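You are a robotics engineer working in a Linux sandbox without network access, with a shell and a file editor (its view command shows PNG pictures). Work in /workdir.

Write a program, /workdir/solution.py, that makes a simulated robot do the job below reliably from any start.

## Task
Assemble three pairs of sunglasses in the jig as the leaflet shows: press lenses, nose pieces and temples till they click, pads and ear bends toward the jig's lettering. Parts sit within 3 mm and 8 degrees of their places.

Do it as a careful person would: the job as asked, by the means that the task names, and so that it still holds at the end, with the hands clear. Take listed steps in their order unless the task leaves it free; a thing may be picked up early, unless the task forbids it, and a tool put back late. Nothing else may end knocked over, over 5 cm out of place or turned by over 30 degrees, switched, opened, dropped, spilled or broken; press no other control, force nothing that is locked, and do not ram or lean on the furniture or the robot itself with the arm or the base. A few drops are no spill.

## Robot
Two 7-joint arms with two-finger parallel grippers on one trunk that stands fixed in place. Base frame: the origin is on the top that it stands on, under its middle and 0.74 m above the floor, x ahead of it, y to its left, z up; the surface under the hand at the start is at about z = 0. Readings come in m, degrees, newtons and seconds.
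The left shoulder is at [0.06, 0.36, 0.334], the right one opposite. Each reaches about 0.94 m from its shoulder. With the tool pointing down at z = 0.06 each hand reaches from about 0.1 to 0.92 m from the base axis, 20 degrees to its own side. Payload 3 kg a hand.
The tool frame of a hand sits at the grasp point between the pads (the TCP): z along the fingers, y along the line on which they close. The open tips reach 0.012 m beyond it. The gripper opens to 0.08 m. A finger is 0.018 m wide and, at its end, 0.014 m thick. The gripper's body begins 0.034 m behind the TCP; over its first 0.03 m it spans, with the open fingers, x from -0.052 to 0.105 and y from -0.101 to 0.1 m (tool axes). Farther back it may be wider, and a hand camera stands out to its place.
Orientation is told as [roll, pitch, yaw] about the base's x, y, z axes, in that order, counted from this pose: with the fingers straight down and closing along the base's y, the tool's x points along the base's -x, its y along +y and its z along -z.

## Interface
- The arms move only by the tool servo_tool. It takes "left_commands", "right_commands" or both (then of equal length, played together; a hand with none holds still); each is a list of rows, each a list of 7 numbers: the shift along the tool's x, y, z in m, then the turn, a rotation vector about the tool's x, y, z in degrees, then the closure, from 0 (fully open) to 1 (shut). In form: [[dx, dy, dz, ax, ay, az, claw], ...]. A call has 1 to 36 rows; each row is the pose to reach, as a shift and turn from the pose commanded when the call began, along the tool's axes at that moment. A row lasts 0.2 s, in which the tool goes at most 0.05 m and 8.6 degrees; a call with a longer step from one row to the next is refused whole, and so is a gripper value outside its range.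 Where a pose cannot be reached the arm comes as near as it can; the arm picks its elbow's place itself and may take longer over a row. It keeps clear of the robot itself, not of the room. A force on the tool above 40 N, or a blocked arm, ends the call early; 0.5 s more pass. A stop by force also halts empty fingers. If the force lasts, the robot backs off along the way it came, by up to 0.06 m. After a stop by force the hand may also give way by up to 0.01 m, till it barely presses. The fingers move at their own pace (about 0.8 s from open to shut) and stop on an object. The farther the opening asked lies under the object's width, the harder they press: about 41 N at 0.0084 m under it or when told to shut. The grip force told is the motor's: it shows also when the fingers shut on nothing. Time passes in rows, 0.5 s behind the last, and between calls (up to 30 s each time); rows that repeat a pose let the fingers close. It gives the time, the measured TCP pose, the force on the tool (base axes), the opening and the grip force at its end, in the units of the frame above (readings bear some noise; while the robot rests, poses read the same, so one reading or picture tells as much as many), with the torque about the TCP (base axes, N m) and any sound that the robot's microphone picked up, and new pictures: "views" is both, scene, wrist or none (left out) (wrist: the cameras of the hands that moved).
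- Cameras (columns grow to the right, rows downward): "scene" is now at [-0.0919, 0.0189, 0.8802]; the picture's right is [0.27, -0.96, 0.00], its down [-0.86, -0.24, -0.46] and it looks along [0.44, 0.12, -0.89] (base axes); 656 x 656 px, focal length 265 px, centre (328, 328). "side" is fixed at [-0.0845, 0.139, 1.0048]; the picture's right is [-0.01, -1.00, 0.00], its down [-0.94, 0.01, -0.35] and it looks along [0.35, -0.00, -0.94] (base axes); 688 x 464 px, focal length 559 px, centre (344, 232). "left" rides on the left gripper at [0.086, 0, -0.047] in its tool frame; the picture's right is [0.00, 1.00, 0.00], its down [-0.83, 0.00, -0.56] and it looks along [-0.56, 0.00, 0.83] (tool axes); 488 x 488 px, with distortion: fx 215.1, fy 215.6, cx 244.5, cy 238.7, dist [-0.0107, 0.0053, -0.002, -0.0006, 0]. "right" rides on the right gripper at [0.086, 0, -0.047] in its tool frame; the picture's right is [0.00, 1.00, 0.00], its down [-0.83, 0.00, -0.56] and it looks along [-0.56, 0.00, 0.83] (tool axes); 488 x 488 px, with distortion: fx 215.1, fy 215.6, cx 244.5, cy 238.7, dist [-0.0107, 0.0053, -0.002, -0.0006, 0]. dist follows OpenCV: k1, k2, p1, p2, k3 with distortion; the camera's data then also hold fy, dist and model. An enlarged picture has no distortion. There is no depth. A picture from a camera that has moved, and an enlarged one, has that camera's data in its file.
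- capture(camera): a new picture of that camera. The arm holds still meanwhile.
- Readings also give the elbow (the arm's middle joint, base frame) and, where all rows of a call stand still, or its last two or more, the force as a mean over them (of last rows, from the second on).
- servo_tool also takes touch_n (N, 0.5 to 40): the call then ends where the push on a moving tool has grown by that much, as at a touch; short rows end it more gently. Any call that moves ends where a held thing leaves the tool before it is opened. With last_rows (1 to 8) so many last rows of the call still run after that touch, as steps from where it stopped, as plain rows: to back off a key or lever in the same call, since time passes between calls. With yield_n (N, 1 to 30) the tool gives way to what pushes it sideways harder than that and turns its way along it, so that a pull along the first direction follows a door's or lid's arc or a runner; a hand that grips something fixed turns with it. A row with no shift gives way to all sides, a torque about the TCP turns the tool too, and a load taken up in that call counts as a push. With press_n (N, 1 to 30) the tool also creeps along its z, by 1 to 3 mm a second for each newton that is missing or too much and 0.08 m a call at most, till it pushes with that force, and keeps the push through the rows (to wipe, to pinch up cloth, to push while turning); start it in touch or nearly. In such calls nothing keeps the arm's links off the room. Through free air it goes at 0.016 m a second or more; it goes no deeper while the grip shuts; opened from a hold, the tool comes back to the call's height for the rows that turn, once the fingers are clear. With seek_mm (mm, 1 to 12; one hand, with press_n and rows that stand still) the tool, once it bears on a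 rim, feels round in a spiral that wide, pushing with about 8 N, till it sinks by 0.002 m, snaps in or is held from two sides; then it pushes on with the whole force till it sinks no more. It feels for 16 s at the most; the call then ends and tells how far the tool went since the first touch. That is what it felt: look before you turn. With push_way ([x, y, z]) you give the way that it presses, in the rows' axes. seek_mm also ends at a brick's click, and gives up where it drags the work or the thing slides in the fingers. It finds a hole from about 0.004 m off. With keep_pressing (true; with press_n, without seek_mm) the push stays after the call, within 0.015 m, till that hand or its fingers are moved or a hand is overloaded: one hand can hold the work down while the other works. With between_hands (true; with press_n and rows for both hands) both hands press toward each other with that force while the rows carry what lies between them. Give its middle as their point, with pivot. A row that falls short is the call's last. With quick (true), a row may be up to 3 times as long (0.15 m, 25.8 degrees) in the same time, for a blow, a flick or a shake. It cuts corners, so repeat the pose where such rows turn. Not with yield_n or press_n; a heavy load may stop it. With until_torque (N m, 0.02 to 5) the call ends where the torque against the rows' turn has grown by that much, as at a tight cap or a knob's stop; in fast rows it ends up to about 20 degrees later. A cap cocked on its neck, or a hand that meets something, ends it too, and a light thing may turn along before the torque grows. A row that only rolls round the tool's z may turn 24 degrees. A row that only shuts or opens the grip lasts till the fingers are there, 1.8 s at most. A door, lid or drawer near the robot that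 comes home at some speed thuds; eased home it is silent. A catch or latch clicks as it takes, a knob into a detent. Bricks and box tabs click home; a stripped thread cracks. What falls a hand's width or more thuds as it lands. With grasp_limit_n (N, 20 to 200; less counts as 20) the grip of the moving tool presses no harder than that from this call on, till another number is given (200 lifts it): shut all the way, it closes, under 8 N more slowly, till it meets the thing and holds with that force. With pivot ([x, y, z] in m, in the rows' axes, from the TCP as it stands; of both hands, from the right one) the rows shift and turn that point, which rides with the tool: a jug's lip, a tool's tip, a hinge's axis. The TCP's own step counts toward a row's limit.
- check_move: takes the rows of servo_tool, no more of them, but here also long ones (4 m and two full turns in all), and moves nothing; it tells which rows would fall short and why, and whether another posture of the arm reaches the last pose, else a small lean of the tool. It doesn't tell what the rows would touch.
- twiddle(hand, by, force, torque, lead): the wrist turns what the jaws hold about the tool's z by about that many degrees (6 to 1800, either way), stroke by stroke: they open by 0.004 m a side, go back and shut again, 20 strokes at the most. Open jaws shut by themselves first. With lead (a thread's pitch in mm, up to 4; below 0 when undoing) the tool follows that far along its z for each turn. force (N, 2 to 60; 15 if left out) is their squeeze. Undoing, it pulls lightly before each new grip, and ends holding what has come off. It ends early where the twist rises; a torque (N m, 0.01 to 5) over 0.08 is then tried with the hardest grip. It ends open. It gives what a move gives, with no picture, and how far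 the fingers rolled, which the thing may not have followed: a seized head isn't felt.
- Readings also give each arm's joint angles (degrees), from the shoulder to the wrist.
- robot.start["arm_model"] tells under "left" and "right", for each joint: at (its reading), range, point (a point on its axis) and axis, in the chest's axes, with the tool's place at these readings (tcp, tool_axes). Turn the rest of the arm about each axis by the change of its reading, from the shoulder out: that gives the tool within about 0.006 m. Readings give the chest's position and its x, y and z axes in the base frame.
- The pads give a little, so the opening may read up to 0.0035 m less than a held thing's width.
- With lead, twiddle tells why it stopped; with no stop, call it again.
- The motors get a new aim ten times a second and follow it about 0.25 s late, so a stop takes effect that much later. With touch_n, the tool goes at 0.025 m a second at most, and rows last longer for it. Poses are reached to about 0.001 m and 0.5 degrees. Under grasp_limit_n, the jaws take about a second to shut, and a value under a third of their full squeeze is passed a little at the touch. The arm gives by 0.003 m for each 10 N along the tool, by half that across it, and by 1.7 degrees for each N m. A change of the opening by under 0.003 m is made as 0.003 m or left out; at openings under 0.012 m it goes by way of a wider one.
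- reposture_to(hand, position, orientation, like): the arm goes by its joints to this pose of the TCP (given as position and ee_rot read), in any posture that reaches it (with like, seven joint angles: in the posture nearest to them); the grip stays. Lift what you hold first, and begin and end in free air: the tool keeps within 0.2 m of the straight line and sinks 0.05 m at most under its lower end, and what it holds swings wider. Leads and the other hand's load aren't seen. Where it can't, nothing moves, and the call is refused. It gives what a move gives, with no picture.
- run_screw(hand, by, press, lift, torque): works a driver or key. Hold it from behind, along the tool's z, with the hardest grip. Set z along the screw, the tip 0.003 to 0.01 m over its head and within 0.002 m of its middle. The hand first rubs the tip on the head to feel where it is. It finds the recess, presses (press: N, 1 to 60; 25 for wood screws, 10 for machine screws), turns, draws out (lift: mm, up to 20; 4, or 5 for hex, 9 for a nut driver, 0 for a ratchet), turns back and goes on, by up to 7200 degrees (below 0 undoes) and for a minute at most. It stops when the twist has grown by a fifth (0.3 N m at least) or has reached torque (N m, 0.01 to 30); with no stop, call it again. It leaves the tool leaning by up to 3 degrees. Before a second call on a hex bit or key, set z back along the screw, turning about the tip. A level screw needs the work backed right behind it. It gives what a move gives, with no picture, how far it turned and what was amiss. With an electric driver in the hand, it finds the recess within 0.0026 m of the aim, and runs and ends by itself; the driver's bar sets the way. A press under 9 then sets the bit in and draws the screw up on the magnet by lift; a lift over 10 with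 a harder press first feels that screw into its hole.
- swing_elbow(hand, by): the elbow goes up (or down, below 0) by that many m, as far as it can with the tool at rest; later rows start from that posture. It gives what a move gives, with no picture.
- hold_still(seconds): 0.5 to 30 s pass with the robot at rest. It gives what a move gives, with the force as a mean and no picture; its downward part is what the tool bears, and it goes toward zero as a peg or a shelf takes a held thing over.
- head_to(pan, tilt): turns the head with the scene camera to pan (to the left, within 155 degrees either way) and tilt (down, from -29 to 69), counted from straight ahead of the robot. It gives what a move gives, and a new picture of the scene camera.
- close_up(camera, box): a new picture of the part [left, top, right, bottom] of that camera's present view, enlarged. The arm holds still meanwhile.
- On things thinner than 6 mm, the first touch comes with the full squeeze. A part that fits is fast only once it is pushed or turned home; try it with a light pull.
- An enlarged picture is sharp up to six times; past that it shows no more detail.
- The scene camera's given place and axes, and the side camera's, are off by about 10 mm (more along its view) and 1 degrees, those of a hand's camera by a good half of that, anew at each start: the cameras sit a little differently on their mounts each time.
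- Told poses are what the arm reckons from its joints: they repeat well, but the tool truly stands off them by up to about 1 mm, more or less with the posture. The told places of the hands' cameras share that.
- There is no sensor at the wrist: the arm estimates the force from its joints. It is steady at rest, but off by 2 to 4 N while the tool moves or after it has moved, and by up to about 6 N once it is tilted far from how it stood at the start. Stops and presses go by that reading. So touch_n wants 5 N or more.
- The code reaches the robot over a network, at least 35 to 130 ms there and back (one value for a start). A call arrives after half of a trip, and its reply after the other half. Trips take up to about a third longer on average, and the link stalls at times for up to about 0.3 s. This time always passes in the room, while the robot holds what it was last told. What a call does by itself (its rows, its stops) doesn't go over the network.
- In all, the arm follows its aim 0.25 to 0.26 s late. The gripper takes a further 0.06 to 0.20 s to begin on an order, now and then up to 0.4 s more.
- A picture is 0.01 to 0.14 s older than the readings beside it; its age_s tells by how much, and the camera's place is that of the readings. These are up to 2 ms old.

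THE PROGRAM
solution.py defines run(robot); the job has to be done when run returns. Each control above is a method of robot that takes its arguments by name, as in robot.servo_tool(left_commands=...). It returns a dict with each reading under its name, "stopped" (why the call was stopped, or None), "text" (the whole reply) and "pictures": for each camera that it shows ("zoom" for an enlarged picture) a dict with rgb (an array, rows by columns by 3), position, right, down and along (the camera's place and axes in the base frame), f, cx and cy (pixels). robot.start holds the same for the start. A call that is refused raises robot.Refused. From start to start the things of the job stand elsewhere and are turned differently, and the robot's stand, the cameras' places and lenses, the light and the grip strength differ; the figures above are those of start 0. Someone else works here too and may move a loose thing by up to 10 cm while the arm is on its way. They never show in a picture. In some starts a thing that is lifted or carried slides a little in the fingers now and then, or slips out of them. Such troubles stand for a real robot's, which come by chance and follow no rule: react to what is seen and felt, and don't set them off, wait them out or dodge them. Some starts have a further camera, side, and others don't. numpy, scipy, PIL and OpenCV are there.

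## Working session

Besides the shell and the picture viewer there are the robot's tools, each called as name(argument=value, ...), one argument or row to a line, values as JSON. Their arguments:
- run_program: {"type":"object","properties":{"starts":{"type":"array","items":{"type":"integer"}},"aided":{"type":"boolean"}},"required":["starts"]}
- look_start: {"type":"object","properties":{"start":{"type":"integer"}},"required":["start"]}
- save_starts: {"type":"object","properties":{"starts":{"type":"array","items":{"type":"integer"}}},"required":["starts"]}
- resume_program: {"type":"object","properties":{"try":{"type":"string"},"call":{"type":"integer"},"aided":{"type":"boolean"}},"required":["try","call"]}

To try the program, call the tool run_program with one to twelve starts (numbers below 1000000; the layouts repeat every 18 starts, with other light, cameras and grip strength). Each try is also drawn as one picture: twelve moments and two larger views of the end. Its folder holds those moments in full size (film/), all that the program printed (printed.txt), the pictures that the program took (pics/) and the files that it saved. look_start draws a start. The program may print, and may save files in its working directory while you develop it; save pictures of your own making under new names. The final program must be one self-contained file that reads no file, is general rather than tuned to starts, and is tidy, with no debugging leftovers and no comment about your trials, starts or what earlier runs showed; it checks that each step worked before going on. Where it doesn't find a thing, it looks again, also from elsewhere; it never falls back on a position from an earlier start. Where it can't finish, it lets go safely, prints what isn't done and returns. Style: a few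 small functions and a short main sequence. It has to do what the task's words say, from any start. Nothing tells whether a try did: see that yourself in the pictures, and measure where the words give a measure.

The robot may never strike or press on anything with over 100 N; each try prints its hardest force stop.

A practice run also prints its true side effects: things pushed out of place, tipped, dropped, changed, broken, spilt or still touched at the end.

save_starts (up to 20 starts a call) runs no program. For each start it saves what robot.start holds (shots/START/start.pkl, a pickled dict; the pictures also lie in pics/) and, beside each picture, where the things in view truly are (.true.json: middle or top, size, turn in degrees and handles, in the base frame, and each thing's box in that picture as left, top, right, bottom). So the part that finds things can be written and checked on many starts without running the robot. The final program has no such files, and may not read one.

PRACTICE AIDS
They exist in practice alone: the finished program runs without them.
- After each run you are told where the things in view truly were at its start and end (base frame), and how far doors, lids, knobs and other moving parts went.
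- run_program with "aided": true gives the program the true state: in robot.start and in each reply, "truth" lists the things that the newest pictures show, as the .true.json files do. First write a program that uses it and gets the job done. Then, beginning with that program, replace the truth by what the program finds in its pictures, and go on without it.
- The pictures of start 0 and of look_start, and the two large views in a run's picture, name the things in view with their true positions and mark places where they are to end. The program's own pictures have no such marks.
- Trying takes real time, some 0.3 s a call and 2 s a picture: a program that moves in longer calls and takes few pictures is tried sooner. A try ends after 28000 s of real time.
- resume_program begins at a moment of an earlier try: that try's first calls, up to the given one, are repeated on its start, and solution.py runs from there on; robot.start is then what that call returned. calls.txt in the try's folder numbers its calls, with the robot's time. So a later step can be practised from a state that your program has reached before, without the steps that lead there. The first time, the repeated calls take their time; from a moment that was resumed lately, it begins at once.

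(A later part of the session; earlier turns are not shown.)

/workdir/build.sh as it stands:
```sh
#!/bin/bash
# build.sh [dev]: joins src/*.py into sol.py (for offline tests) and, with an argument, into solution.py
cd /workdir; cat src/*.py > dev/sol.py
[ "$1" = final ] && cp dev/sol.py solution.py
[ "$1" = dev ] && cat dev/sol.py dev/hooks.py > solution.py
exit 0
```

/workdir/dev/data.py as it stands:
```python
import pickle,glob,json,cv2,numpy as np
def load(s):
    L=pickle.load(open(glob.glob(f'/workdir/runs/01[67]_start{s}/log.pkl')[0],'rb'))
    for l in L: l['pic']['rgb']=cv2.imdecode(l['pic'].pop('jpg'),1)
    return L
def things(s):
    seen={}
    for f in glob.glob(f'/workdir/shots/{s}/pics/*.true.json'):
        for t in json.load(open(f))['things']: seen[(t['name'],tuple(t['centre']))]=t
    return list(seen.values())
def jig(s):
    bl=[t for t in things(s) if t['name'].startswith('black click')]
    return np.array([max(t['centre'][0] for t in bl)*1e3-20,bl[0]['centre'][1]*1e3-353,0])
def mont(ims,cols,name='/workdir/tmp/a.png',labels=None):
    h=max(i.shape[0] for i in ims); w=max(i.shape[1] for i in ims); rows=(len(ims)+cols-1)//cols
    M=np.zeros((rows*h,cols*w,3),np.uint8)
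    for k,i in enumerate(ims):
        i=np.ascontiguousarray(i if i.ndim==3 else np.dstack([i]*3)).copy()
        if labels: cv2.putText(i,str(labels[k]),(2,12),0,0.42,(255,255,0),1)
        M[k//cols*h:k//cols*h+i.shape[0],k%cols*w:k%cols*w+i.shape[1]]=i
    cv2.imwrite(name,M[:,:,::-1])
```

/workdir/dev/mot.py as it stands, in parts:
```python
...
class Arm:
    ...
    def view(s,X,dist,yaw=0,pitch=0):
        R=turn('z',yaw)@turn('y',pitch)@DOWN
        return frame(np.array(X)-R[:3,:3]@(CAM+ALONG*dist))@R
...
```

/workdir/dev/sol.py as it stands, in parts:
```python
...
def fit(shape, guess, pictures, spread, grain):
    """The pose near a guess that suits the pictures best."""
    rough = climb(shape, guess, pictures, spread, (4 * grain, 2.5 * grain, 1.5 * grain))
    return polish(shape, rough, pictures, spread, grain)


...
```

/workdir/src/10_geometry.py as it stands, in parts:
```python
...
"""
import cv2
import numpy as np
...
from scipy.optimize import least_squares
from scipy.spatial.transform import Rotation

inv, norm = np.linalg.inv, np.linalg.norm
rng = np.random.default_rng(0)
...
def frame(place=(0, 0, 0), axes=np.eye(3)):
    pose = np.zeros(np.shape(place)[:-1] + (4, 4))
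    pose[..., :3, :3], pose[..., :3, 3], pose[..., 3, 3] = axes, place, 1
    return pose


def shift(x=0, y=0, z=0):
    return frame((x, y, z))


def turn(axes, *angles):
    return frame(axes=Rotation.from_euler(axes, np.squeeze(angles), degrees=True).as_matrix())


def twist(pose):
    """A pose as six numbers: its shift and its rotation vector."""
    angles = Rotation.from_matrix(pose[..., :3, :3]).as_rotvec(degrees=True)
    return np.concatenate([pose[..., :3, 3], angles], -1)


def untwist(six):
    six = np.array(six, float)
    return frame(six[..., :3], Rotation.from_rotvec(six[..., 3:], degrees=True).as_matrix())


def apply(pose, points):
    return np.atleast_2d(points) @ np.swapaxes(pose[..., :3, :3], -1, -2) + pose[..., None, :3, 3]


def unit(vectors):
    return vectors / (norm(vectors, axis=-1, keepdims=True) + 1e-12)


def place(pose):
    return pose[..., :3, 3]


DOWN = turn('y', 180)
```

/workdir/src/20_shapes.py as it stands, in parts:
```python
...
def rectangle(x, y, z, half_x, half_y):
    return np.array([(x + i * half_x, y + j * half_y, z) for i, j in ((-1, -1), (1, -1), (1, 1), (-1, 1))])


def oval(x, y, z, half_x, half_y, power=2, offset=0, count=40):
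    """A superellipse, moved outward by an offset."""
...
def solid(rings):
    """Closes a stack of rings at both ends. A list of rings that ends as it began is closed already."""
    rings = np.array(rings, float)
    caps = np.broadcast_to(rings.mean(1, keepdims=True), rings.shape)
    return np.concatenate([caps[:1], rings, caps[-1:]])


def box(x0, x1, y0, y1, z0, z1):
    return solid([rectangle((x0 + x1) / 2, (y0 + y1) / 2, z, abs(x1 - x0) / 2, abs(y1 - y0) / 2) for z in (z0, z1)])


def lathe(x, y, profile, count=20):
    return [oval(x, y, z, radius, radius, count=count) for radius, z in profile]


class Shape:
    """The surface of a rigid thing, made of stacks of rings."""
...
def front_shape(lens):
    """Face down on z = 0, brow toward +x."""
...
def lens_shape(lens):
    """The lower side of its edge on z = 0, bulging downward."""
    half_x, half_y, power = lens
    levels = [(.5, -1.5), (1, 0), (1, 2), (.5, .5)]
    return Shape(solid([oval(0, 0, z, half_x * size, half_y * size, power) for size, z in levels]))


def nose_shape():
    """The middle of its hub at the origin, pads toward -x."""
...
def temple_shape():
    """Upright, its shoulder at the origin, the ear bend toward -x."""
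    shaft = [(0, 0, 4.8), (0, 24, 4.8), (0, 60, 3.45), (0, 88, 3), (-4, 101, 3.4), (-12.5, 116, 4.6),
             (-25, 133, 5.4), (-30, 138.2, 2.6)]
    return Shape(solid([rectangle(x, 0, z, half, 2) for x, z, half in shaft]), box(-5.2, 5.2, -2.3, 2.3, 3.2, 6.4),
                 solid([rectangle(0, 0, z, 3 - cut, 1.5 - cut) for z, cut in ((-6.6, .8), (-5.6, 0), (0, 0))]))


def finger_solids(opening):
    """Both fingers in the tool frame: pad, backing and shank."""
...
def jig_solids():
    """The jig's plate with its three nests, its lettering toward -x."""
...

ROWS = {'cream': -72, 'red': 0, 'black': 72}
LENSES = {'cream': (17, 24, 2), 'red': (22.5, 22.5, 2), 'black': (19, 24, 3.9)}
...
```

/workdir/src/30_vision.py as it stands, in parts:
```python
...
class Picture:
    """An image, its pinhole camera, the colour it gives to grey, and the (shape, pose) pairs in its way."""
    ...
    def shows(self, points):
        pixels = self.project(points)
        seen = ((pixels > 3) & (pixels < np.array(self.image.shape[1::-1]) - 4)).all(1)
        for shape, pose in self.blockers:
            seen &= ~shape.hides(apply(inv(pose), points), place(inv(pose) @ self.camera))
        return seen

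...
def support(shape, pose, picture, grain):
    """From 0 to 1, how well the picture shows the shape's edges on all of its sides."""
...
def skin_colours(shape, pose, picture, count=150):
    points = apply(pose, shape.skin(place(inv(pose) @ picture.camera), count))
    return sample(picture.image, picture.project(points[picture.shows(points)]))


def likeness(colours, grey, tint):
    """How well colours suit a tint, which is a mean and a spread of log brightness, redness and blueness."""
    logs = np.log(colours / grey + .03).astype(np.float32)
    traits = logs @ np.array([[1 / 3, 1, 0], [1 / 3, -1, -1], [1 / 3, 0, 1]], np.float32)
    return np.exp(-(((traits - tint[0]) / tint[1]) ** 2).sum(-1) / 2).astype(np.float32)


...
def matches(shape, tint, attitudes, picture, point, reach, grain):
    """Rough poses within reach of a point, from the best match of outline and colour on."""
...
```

View /workdir/tmp/a.png

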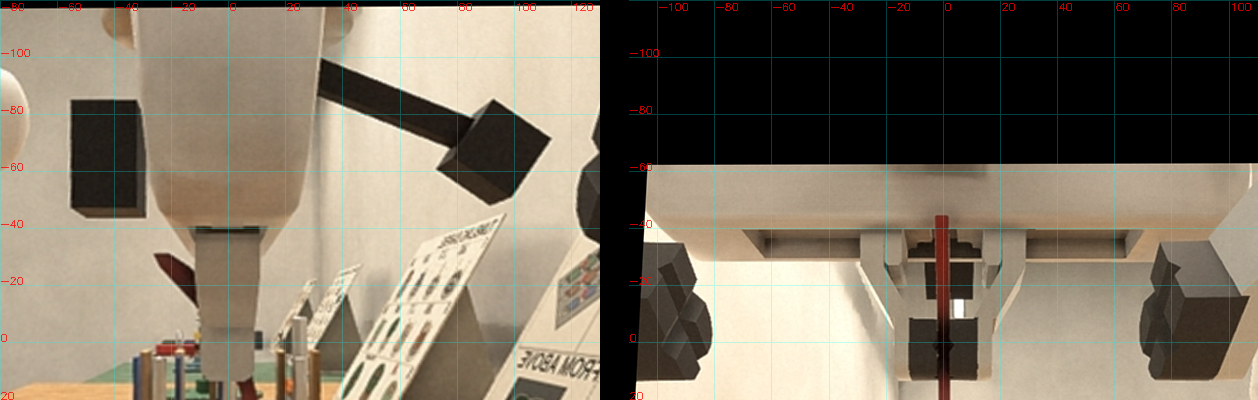

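```bash
cd /workdir; python - <<'E'
s=open('src/20_shapes.py').read()
a=s.index("ROWS = {")
s=s[:a]+'''def tray_solids():
    """The trays and the temple rack beside the jig."""
    solids = [box(-111.5, 111.5, 130, 269, 0, 6), box(-111.5, 111.5, -323, -128, 0, 6), box(-123, 123, 313, 356, 0, 6)]
    for row in ROWS.values():
        solids += [box(row - 11, row + 11, 134, 266, 6, 18), box(row - 13, row + 13, -306, -282, 6, 12)]
        solids += [solid(lathe(row, y, [(11, 6), (11, 22)])) for y in (-160, -232)]
    return solids


ROWS = {'cream': -72, 'red': 0, 'black': 72}
LENSES = {'cream': (17, 24, 2), 'red': (22.5, 22.5, 2), 'black': (19, 24, 3.9)}
RACK = [shift(x, 335, 12.5) @ turn('z', -90) @ turn('y', -3) for x in range(-100, 101, 40)]
JIG = Shape(*jig_solids())
NESTS = Shape(*[box(row - 10, row + 12, -55, 55, 12.9, 13) for row in ROWS.values()])
HOLDERS = Shape(*[box(x - 7, x + 7, 325, 345, 6, 32) for x in place(np.array(RACK))[:, 0]])
STATION = Shape(*jig_solids(), *tray_solids())
LEAFLET = Shape(apply(turn('z', 3), solid([rectangle(268, 20, 0, 115, 215), rectangle(370, 20, 215, 13, 215)])))
SURROUNDINGS = Shape(box(-140, 130, -700, -445, 0, 8), box(-115, 115, -700, -465, 0, 170),
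                     box(385, 390, -700, 640, 0, 500), box(-400, 390, 640, 645, 0, 500))


'''
open('src/20_shapes.py','w').write(s)
E
cat > src/40_parts.py <<'E'
# ---------------------------------------------------------------- the parts and their grips

Grip = namedtuple('Grip', 'pose opening width cost')
Seat = namedtuple('Seat', 'kind front pose')
TILTS = range(-40, 41, 10)


def tip_drop(tilt):
    """How far the rounded fingertips reach below the middle of the pads when the hand leans."""
    sine, cosine = np.sin(np.radians(abs(tilt))), np.cos(np.radians(tilt))
    return max(x * sine + z * cosine for x, z in ((5.5, 9), (7.9, 7.6), (8.8, 5.7)))


def grips(tips, opening, width, cost=0, tilts=TILTS):
    """Grips that close along the y of a frame, with the fingertips just down to its origin."""
    return [Grip(tips @ shift(z=tip_drop(tilt)) @ turn('y', tilt) @ turn('z', flip) @ DOWN @ shift(z=-3),
                 opening, width, cost + abs(tilt) / 40) for tilt in tilts for flip in (0, 180)]


def yaws(step, stop=360, rest=np.eye(4)):
    return [turn('z', yaw) @ rest for yaw in range(0, stop, step)]


class Kind:
    """A sort of part: how it looks, how it may lie, how it is gripped and which turns leave it the same."""

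    def __init__(self, name, count, shape, tint, attitudes, grips, twins=(), grain=.45, sure=.3, force=22):
        self.name, self.count, self.shape, self.tint, self.attitudes = name, count, shape, tint, attitudes
        self.grips, self.twins, self.grain, self.sure, self.force = grips, [np.eye(4), *twins], grain, sure, force
        self.cloud = shape.cloud(2)


class Part:
    def __init__(self, kind, pose, merit):
        self.kind, self.pose, self.merit, self.seat, self.home = kind, pose, merit, None, False

    def middle(self):
        return apply(self.pose, self.kind.shape.middle)[0]

    def cloud(self):
        return apply(self.pose, self.kind.cloud)


def front_kind(colour, tint):
    lens = LENSES[colour]
    bridge = 23.2 if colour == 'black' else 27.5
    choices = grips(shift(z=1.2), 52, bridge) + grips(shift(z=2.8), 52, bridge, 1.5)
    for y in (-33, 33):
        inner, outer = (oval(0, y, 1.2, *lens, offset, 8) for offset in (-1.3, 4))
        for a, b in zip(inner, outer):
            if abs(a[0]) > 1:
                heading = np.degrees(np.arctan2(a[0] - b[0], b[1] - a[1]))
                choices += grips(frame((a + b) / 2) @ turn('z', heading), 15, 5.3, 4, (-25, 0, 25))
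    return Kind(f'{colour} front', 1, front_shape(lens), tint, [yaws(5)], choices, sure=.27)


def lens_kind(colour, name, tint):
    half_x, half_y, _ = LENSES[colour]
    choices = (grips(shift(z=-.5) @ turn('z', 90), 2 * half_x + 12, 2 * half_x - 1)
               + grips(shift(z=-.5), 2 * half_y + 12, 2 * half_y - 1, 2))
    leans = [np.eye(4)] + [turn(axis, tilt) for axis in 'xy' for tilt in (-40, 40)]
    attitudes = [[lean @ yaw for yaw in yaws(180 if half_x == half_y else 30, 180)] for lean in leans]
    return Kind(f'{name} lens', 2, lens_shape(LENSES[colour]), tint, attitudes, choices, [turn('z', 180)], sure=.5)


def nose_kind():
    choices = []
    for over in (np.eye(4), turn('x', 180)):
        for side in (-1, 1):
            pad = over @ turn('z', -17.6 * side)
            choices += grips(pad @ shift(-8, -4.05 * side, -2.8), 30, 19) + grips(pad @ shift(-8, -4.05 * side), 26, 19, 1.5)
        lengthwise = over @ turn('z', -17.6) @ shift(-5.9, 4.6) @ turn('x', 90) @ turn('z', 90)
        choices += grips(lengthwise, 33, 22.8, 2, (-40, -30, 30, 40))
    attitudes = [yaws(15), yaws(15, rest=turn('x', 90) @ turn('z', -17.6))]
    return Kind('nose piece', 3, nose_shape(), ((.25, .02, -.01), (.35, .08, .08)), attitudes, choices,
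                [turn('x', 180)], grain=.23)


def temple_kind(colour, tint):
    choices = [grip for x, z, cost in ((-4, 94, 0), (-8, 101, .5), (-12.5, 107, 1))
               for grip in grips(shift(x, 0, z), 22, 4.5, cost, range(-50, 51, 10))]
    return Kind(f'{colour} temple', 2, temple_shape(), tint, [], choices, force=200)


TINTS = {'cream': ((-.08, .08, -.16), (.4, .1, .1)), 'red': ((-1.1, 1.05, -.08), (.5, .35, .2)),
         'black': ((-1.6, .1, -.1), (.5, .2, .2))}
FRONT = {colour: front_kind(colour, tint) for colour, tint in TINTS.items()}
TEMPLE = {colour: temple_kind(colour, tint) for colour, tint in TINTS.items()}
LENS = {'cream': lens_kind('cream', 'blue', ((-.7, -.25, .7), (.45, .3, .35))),
        'red': lens_kind('red', 'brown', ((-1, .45, -.45), (.4, .17, .17))),
        'black': lens_kind('black', 'green', ((-1, -.45, -.4), (.45, .25, .25)))}
NOSE = nose_kind()
STEPS = [[Seat(FRONT[c], None, shift(row, 0, 13)) for c, row in ROWS.items()],
         [Seat(LENS[c], FRONT[c], shift(0, y, 2.6)) for c in ROWS for y in (-33, 33)],
         [Seat(NOSE, FRONT[c], shift(8, 0, 10.8)) for c in ROWS],
         [Seat(TEMPLE[c], FRONT[c], shift(8, y, 12.4)) for c in ROWS for y in (-66.5, 66.5)]]


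def merit(kind, pose, pictures):
    """From 0 to 1, how well the pictures show a part of this kind at a pose."""
    marks = []
    for picture in pictures:
        colours = skin_colours(kind.shape, pose, picture)
        suits = likeness(colours, picture.grey, kind.tint).sum() / max(len(colours), 10)
        marks.append(support(kind.shape, pose, picture, max(kind.grain, .35)) * suits ** .5)
    return np.mean(marks)


def sightings(kind, pictures, point, reach, count, guesses=()):
    """The likeliest parts of a kind within reach of a point, the best first."""
    shape, picture = kind.shape, pictures[0]
    seeds, found = list(guesses), []
    for attitudes in kind.attitudes:
        rough = matches(shape, kind.tint, attitudes, picture, point, reach, 4 * kind.grain)
        seeds += [pose for pose in rough[:count + 6] if picture.shows(apply(pose, shape.middle))[0]][:count]
    for pose in seeds:
        if likeness(skin_colours(shape, pose, picture), picture.grey, kind.tint).sum() > 10:
            pose = fit(shape, pose, pictures, (2, 2, 2, 15, 15, 6, 7), max(kind.grain, .35))
            found.append(Part(kind, pose, merit(kind, pose, pictures)))
    return sorted(found, key=lambda part: -part.merit)


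E
cat > src/50_arm.py <<'E'
# ---------------------------------------------------------------- the arms

class Mishap(Exception):
    """A step did not go as meant."""


class Chain:
    """The kinematics of one arm."""

    def __init__(self, start, name):
        model = start['arm_model'][name]
        chest = frame(np.multiply(start['chest position'], 1000), np.transpose(start['chest axes']))
        self.points = apply(chest, np.multiply(model['point'], 1000))
        self.axes = unit(model['axis'] @ chest[:3, :3].T)
        self.tool = chest @ frame(np.multiply(model['tcp'], 1000), np.transpose(model['tool_axes']))
        self.rest = np.array(model['at'])
        self.low, self.high = np.transpose(model['range']) + [[4], [-4]]

    def forward(self, joints):
        """For rows of joint angles: the tool's poses, and points on and directions of the joints' axes."""
        turns = Rotation.from_rotvec((self.axes * (joints - self.rest)[:, :, None]).reshape(-1, 3), degrees=True)
        axes, offset, points, ways = np.eye(3)[None].repeat(len(joints), 0), 0, [], []
        for point, axis, rotation in zip(self.points, self.axes, turns.as_matrix().reshape(-1, 7, 3, 3).swapaxes(0, 1)):
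            points.append(axes @ point + offset)
            ways.append(axes @ axis)
            axes = axes @ rotation
            offset = points[-1] - axes @ point
        return frame(offset, axes) @ self.tool, np.stack(points, 1), np.stack(ways, 1)

    def solve(self, pose, joints, rounds=30):
        """Moves rows of joint angles toward a tool pose. Returns them, and which of them reach it."""
        for _ in range(rounds):
            tools, points, ways = self.forward(joints)
            angles = Rotation.from_matrix(pose[:3, :3] @ tools[:, :3, :3].swapaxes(1, 2)).as_rotvec()
            errors = np.c_[place(pose) - place(tools), 200 * angles]
            if np.abs(errors).max() < .5:
                break
            effects = np.concatenate([np.cross(ways, place(tools)[:, None] - points), 200 * ways], 2)
            weights = np.tile([1, 1, .3, 1, 1, 1, 1], (len(joints), 1))
            for _ in range(2):
                weighted = effects * weights[:, :, None]
                pulls = np.linalg.solve(weighted.swapaxes(1, 2) @ effects + 100 * np.eye(6), errors[:, :, None])
                steps = np.degrees(weighted @ pulls)[:, :, 0]
                weights = np.where(np.where(steps < 0, joints <= self.low, joints >= self.high), .001, weights)
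            joints = np.clip(joints + steps / np.maximum(1, np.abs(steps).max(1)[:, None] / 25), self.low, self.high)
        return joints, np.abs(errors).max(1) < 1

    def postures(self, pose):
        """Rows of joint angles that reach a tool pose."""
        sign, (x, y, _) = self.axes[0, 2], place(pose) - self.points[0]
        bends = [(0, 0, 40), (25, 0, 40), (-25, 0, 40), (0, 70, 15), (0, -70, 15)]
        bends += [(elbow, wrist, -15) for elbow in (-30, 0, 30) for wrist in (-140, 140)]
        seeds = np.array([(sign * np.degrees(np.arctan2(y, x)), 10, a, 130, b, c, 0) for a, b, c in bends])
        roll = inv(self.forward(seeds)[0]) @ pose
        seeds[:, 6] = (sign * np.degrees(np.arctan2(roll[:, 1, 0] - roll[:, 0, 1], roll[:, 0, 0] + roll[:, 1, 1]))
                       + 225) % 360 - 225
        joints, reached = self.solve(pose, seeds)
        return joints[reached]

    def strain(self, joints):
        """How awkward postures are: twisted, or near the joints' ends."""
        room = np.minimum(joints - self.low, self.high - joints)
        return np.abs(joints[:, 4]) / 100 + np.abs(joints[:, 2]) / 60 + np.maximum(0, 1.5 - room / 8).sum(1)

    def bones(self, joints):
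        """Points along the forearm and the wrist, for rows of joint angles."""
        points = self.forward(joints)[1]
        elbow, wrist, flange = points[:, 3], points[:, 4], points[:, 6]
        knuckle = flange + 107 * -self.forward(joints)[0][:, :3, 2]
        return np.stack([*np.linspace(elbow, wrist, 5), knuckle], 1)


def hand_boxes(narrow, wide):
    """The room that the hand takes with its jaws between two openings, as low and high corners in the tool frame."""
    boxes = [(-24, -105, -100, 24, 105, -32), (-36, -50, -110, 36, 50, -42), (-48, -48, -200, 48, 48, -97),
             (-56, -19, -88, -28, 19, -40), (30, -21, -103, 113, 21, -42)]
    for half, inner, outer, back, tip in ((5.5, 0, 14.5, 0, 12), (8.8, 0, 15, -7, 9.5), (10, 8, 21, -16, -6),
                                          (10.5, 13, 27, -37, -16)):
        near, far = narrow / 2 + inner, wide / 2 + outer
        boxes += [(-half, near, back, half, far, tip), (-half, -far, back, half, -near, tip)]
    return np.reshape(boxes, (-1, 2, 3))


def load_box(kind, in_hand):
    points = apply(in_hand, kind.cloud)
    return np.array([[points.min(0), points.max(0)]])


class Arm:
    """One arm with its gripper and camera."""
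    CAMERA = frame((86, 0, -47), [(0, -.827, -.562), (1, 0, 0), (0, -.562, .827)])

    def __init__(self, robot, name):
        self.robot, self.name, self.chain = robot, name, Chain(robot.start, name)
        self.lens = robot.start['pictures'][name]
        self.mount, self.grey, self.claw, self.held, self.in_hand = np.eye(4), 160, 0, None, None
        self.read(robot.start)
        self.aim = self.pose
        self.parking = shift(350, self.chain.points[0, 1], 700) @ DOWN
        postures = self.chain.postures(self.parking)
        self.parked = postures[self.chain.strain(postures).argmin()]

    def read(self, reply):
        self.pose = frame(np.multiply(reply[f'{self.name}_position'], 1000)) @ turn('xyz', *reply[f'{self.name}_ee_rot']) @ DOWN
        self.joints = np.array(reply[f'{self.name}_joint angles'])
        self.width, self.push = reply[f'{self.name}_gripper_width'] * 1000, reply[f'{self.name}_contact_force'][2]
        return reply

    def play(self, poses, **options):
        """Leads the tool through poses, one a row."""
        rows = np.c_[twist(inv(self.aim) @ np.array(poses)) / ([1000] * 3 + [1] * 3), np.full(len(poses), self.claw)]
        reply = self.read(self.robot.servo_tool(**{f'{self.name}_commands': rows.tolist()}, **options))
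        strayed = reply['stopped'] or norm(place(poses[-1]) - place(self.pose)) > 1.5
        self.aim = self.pose if strayed else poses[-1]
        return reply

    def glide(self, goal, step=12, **options):
        """Moves the tool in a straight line."""
        way = twist(inv(self.aim) @ goal)
        count = int(np.clip(np.ceil(max(norm(way[:3]) / step, norm(way[3:]) / 4)), 1, 35))
        return self.play([*self.aim @ untwist(np.linspace(0, way, count + 1)[1:]), goal], **options)

    def lower(self, goal):
        """Moves gently to a pose or a touch on the way. Returns how far above the pose the tool ends."""
        if self.aim[2, 3] - goal[2, 3] < 25 or not self.glide(shift(z=18) @ goal, 4, touch_n=8)['stopped']:
            self.glide(goal, 1.2, touch_n=6)
        return self.pose[2, 3] - goal[2, 3]

    def rise(self, height):
        """Lifts the tool straight up to a height."""
        for _ in range(2):
            if self.pose[2, 3] < height - 3:
                self.glide(shift(z=height - self.aim[2, 3]) @ self.aim, 8)

    def jaws(self, opening, **options):
        claw = float(np.clip(1 - opening / 80, 0, 1))
        if claw != self.claw or options:
            self.claw = claw
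            self.play([self.aim] * 2, **options)

    def press(self):
        """Pushes down harder and harder, then eases off. Tells whether something snapped."""
        way = (-self.aim[2, :3]).tolist()
        pushes = [dict(press_n=force, push_way=way) for force in (12, 18, 24, 30)] + [{}] * 4
        for options in pushes:
            reply = self.play([shift(z=0 if options else -1.2) @ self.aim] * 4, **options)
            snapped = 'snap' in reply['text']
            if snapped or reply['stopped']:
                break
        if self.push > 8:
            self.glide(shift(z=(self.push - 4) / 3) @ self.aim, 1.5)
        return snapped

    def swing(self, joints, pose=None):
        """Goes by the joints to a posture."""
        pose = self.chain.forward(joints[None])[0][0] if pose is None else pose
        angles = Rotation.from_matrix((pose @ DOWN)[:3, :3]).as_euler('xyz', degrees=True)
        reply = self.robot.reposture_to(hand=self.name, position=(place(pose) / 1000).tolist(),
                                        orientation=angles.tolist(), like=joints.tolist())
        self.read(reply)
        self.aim = self.pose if reply['stopped'] else pose
        if reply['stopped']:
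            raise Mishap(f'the {self.name} arm was stopped on its way')

    def boxes(self):
        hand = hand_boxes(self.width, self.width)
        return np.vstack([hand, load_box(self.held.kind, self.in_hand)]) if self.held else hand

    def snap(self, point=None, radius=0):
        """An enlarged picture of what lies within a radius of a point, or of the whole view."""
        lens, size = self.lens, len(self.lens['rgb'])
        corner, side = np.zeros(2), size
        if point is not None:
            local = apply(inv(self.pose @ self.CAMERA @ self.mount), point)[0]
            side = np.clip(2 * lens['f'] * radius * norm(local) / local[2] ** 2, size / 6, size)
            corner = np.clip(local[:2] / local[2] * lens['f'] + (lens['cx'], lens['cy']) - side / 2, 0, size - side)
        shot = self.robot.close_up(camera=self.name, box=[int(v) for v in (*corner, *corner + side)])['pictures']['zoom']
        axes = Rotation.from_matrix(np.transpose([shot['right'], shot['down'], shot['along']])).as_matrix()
        hand = Shape(*finger_solids(self.width), box(-21, 21, -102, 102, -100, -36))
        return Picture(shot['rgb'], frame(np.multiply(shot['position'], 1000), axes) @ self.mount, shot['f'],
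                       np.array([shot['cx'], shot['cy']]) - .5, self.grey, [(hand, self.pose)])


E
cat > src/60_plan.py <<'E'
# ---------------------------------------------------------------- planning

Stop = namedtuple('Stop', 'arm pose hover joints')
CORNERS = np.indices((2, 2, 2)).reshape(3, -1).T


def clearance(poses, boxes, obstacles, cap=15):
    """For each pose of some boxes, their distance from the table and from obstacle points, up to a cap."""
    room = np.full(len(poses), float(cap))
    for low, high in boxes:
        corners = apply(poses, low + CORNERS * (high - low))
        room = np.minimum(room, corners[:, :, 2].min(1))
        near = obstacles[obstacles[:, 2] > corners[:, :, 2].min() - cap]
        near = near[((near > corners.min((0, 1)) - cap) & (near < corners.max((0, 1)) + cap)).all(1)]
        if len(near):
            beyond = np.abs(apply(shift(*-(low + high) / 2) @ inv(poses), near)) - (high - low) / 2
            room = np.minimum(room, (norm(np.maximum(beyond, 0), axis=2) + np.minimum(beyond.max(2), 0)).min(1))
    return room


def arm_is_clear(arm, joints, obstacles):
    """For each row of joint angles, whether the forearm and wrist keep off the obstacles."""
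    bones = arm.chain.bones(joints)
    tall = obstacles[(obstacles[:, 2] > 35) & (norm(obstacles[:, :2] - arm.chain.points[0, :2], axis=1) > 100)]
    return (bones[:, :, 2].min(1) > 100) & (KDTree(tall).query(bones, distance_upper_bound=70)[0].min(1) > 68)


def cheapest(options, price, enough=4):
    """Prices (estimate, option) pairs, the most hopeful first. Returns the best (cost, result), or None."""
    best, count = None, 0
    for estimate, option in sorted(options, key=lambda pair: pair[0]):
        if best and (count >= enough or estimate >= best[0]):
            break
        offer = price(option)
        if offer:
            count += 1
            if not best or estimate + offer[0] < best[0]:
                best = estimate + offer[0], offer[1]
    return best


def reach_estimate(arm, pose):
    """A rough cost of a tool pose, from its lean and its distance from the shoulder."""
    distance = norm((place(pose) - arm.chain.points[0])[:2])
    lean = np.degrees(np.arccos(np.clip(-pose[2, 2], -1, 1)))
    return lean / 25 + max(0, 330 - distance) / 60 + max(0, distance - 680) / 80


def posture_for(arm, pose, hover, joints_before, obstacles):
    """The cheapest (cost, Stop) that lets the arm go straight between a hover pose and a pose."""
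    if norm(place(pose) - arm.chain.points[0]) > 1000:
        return None
    high = arm.chain.postures(hover)
    if not len(high):
        return None
    low, reached = arm.chain.solve(pose, high)
    reached &= (np.abs(high - low).max(1) < 40) & arm_is_clear(arm, np.vstack([high, low]), obstacles).reshape(2, -1).all(0)
    if not reached.any():
        return None
    costs = (arm.chain.strain(high) + arm.chain.strain(low)) / 2 + np.abs(high - joints_before).max(1) / 300
    best = np.where(reached, costs, np.inf).argmin()
    return costs[best], Stop(arm, pose, hover, high[best])


def approach(arm, pose, kind, grip, joints_before, obstacles):
    """The cheapest (cost, Stop) for coming straight down to a pose where a part is taken or left."""
    hand, load = hand_boxes(grip.width, grip.opening), load_box(kind, inv(grip.pose))
    fit_at_pose = clearance(pose[None], hand, obstacles, 4)[0]
    if fit_at_pose < .2:
        return None
    line = frame(np.outer(np.arange(8, 210, 8), (0, 0, 1))) @ pose
    overhead = obstacles[obstacles[:, 2] > max(35, place(pose)[2] - 20)]
    room = np.minimum(clearance(line, hand, obstacles), clearance(line, load, overhead))
    free = (np.minimum.accumulate(room) > .2) & (np.minimum(room, clearance(line, load, obstacles)) > 12)
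    heights = np.nonzero(free[4:])[0] + 4
    offer = len(heights) and posture_for(arm, pose, line[heights[0]], joints_before, obstacles)
    return offer and (offer[0] + heights[0] / 15 + max(0, 1.5 - fit_at_pose) / 2, offer[1])


def routes(arm, goal):
    """Yields lists of postures that lead from the arm's present one to a goal, the plainest first."""
    def lifted(joints, height):
        pose = arm.chain.forward(joints[None])[0][0]
        return arm.chain.solve(shift(z=max(0, height - pose[2, 3])) @ pose, joints[None], 6)[0][0]

    start = arm.joints
    yield [goal]
    for height in (120, 220, 320, 420):
        yield [lifted(start, height), lifted(goal, height), goal]
    for _ in range(60):
        via = (start + goal) / 2 + rng.normal(size=7) * (25, 15, 15, 20, 15, 20, 15)
        via = lifted(np.clip(via, arm.chain.low, arm.chain.high), rng.uniform(150, 450))
        yield [lifted(start, rng.uniform(0, 350)), via, lifted(goal, rng.uniform(0, 350)), goal]


def waypoints(start, route, step):
    """The postures along a route, at most a step apart in each joint but the last."""
    points = []
    for a, b in zip([start, *route], route):
        points += list(np.linspace(a, b, int(np.ceil(np.abs((b - a) * ([1] * 6 + [.6])).max() / step)) + 1)[1:])
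    return np.reshape(points, (-1, 7))


def travel(stop, obstacles):
    """Takes the arm to the stop's hover pose by a way that is clear of the obstacles."""
    arm = stop.arm
    for attempt in range(6):
        ends = clearance(arm.chain.forward(np.array([arm.joints, stop.joints]))[0], arm.boxes(), obstacles)
        for route in islice(routes(arm, stop.joints), 2 * attempt, None):
            path = np.vstack([waypoints(arm.joints, route, 1.5), stop.joints])
            pieces = np.array_split(arm.chain.forward(path)[0], len(path) // 10 + 1)
            if (all(clearance(poses, arm.boxes(), obstacles).min() > min(ends.min() - 3, 10) for poses in pieces)
                    and arm_is_clear(arm, path, obstacles).all()):
                break
        else:
            break
        try:
            for joints in waypoints(arm.joints, route, 45)[:-1]:
                arm.swing(joints)
            return arm.swing(stop.joints, stop.hover)
        except arm.robot.Refused:
            continue
    raise Mishap(f'the {arm.name} arm found no way')


E
sed -i 's/^import cv2/from collections import namedtuple\nfrom itertools import islice\n\nimport cv2/; s/^from scipy.spatial.transform/from scipy.spatial import KDTree\nfrom scipy.spatial.transform/' src/10_geometry.py; ./build.sh; python -c "
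import sys,time; sys.path.insert(0,'dev'); t=time.time()
from tools import *
print(time.time()-t, len(STATION.cloud(3)), len(NOSE.grips), len(FRONT['red'].grips), len(FRONT['red'].cloud))
S=pickle.load(open('shots/0/start.pkl','rb'))
for n in('left','right'):
  c=Chain(S,n); print(c.axes[0],c.axes[6],c.tool[:3,2]); t=time.time(); print(c.postures(shift(400,0,100)@turn('z',60)@DOWN).round()[:3],time.time()-t); print(c.postures(shift(400,0,100)@turn('z',-60)@DOWN).round()[:2]); print(c.rest)
"
```

```text
0.5469198226928711 37278 160 108 2206
[ 0.  0. -1.] [0. 0. 1.] [-0.  0. -1.]
[[ 47.  16.  -0. 138.   0.  26. 107.]
 [ 27.  17.  19. 138. -12.  27. 115.]
 [ 67.  17. -19. 138.  12.  27.  98.]] 0.009170055389404297
[[ 47.  16.   0. 138.   0.  26. -13.]
 [ 26.  17.  19. 138. -12.  27.  -5.]]
[ -9.1   -9.36   0.94 139.64   0.2   49.74  -8.29]
[0. 0. 1.] [ 0.  0. -1.] [ 0.  0. -1.]
[[ 47.  16.  -0. 138.   0.  26. -13.]
 [ 26.  17.  19. 138. -12.  27.  -5.]
 [ 67.  17. -19. 138.  12.  27. -22.]] 0.00810694694519043
[[ 47.  16.   0. 138.   0.  26. 107.]
 [ 27.  17.  19. 138. -12.  27. 115.]]
[ 33.32   1.97   4.75 124.65  -0.23  53.36  38.22]
```

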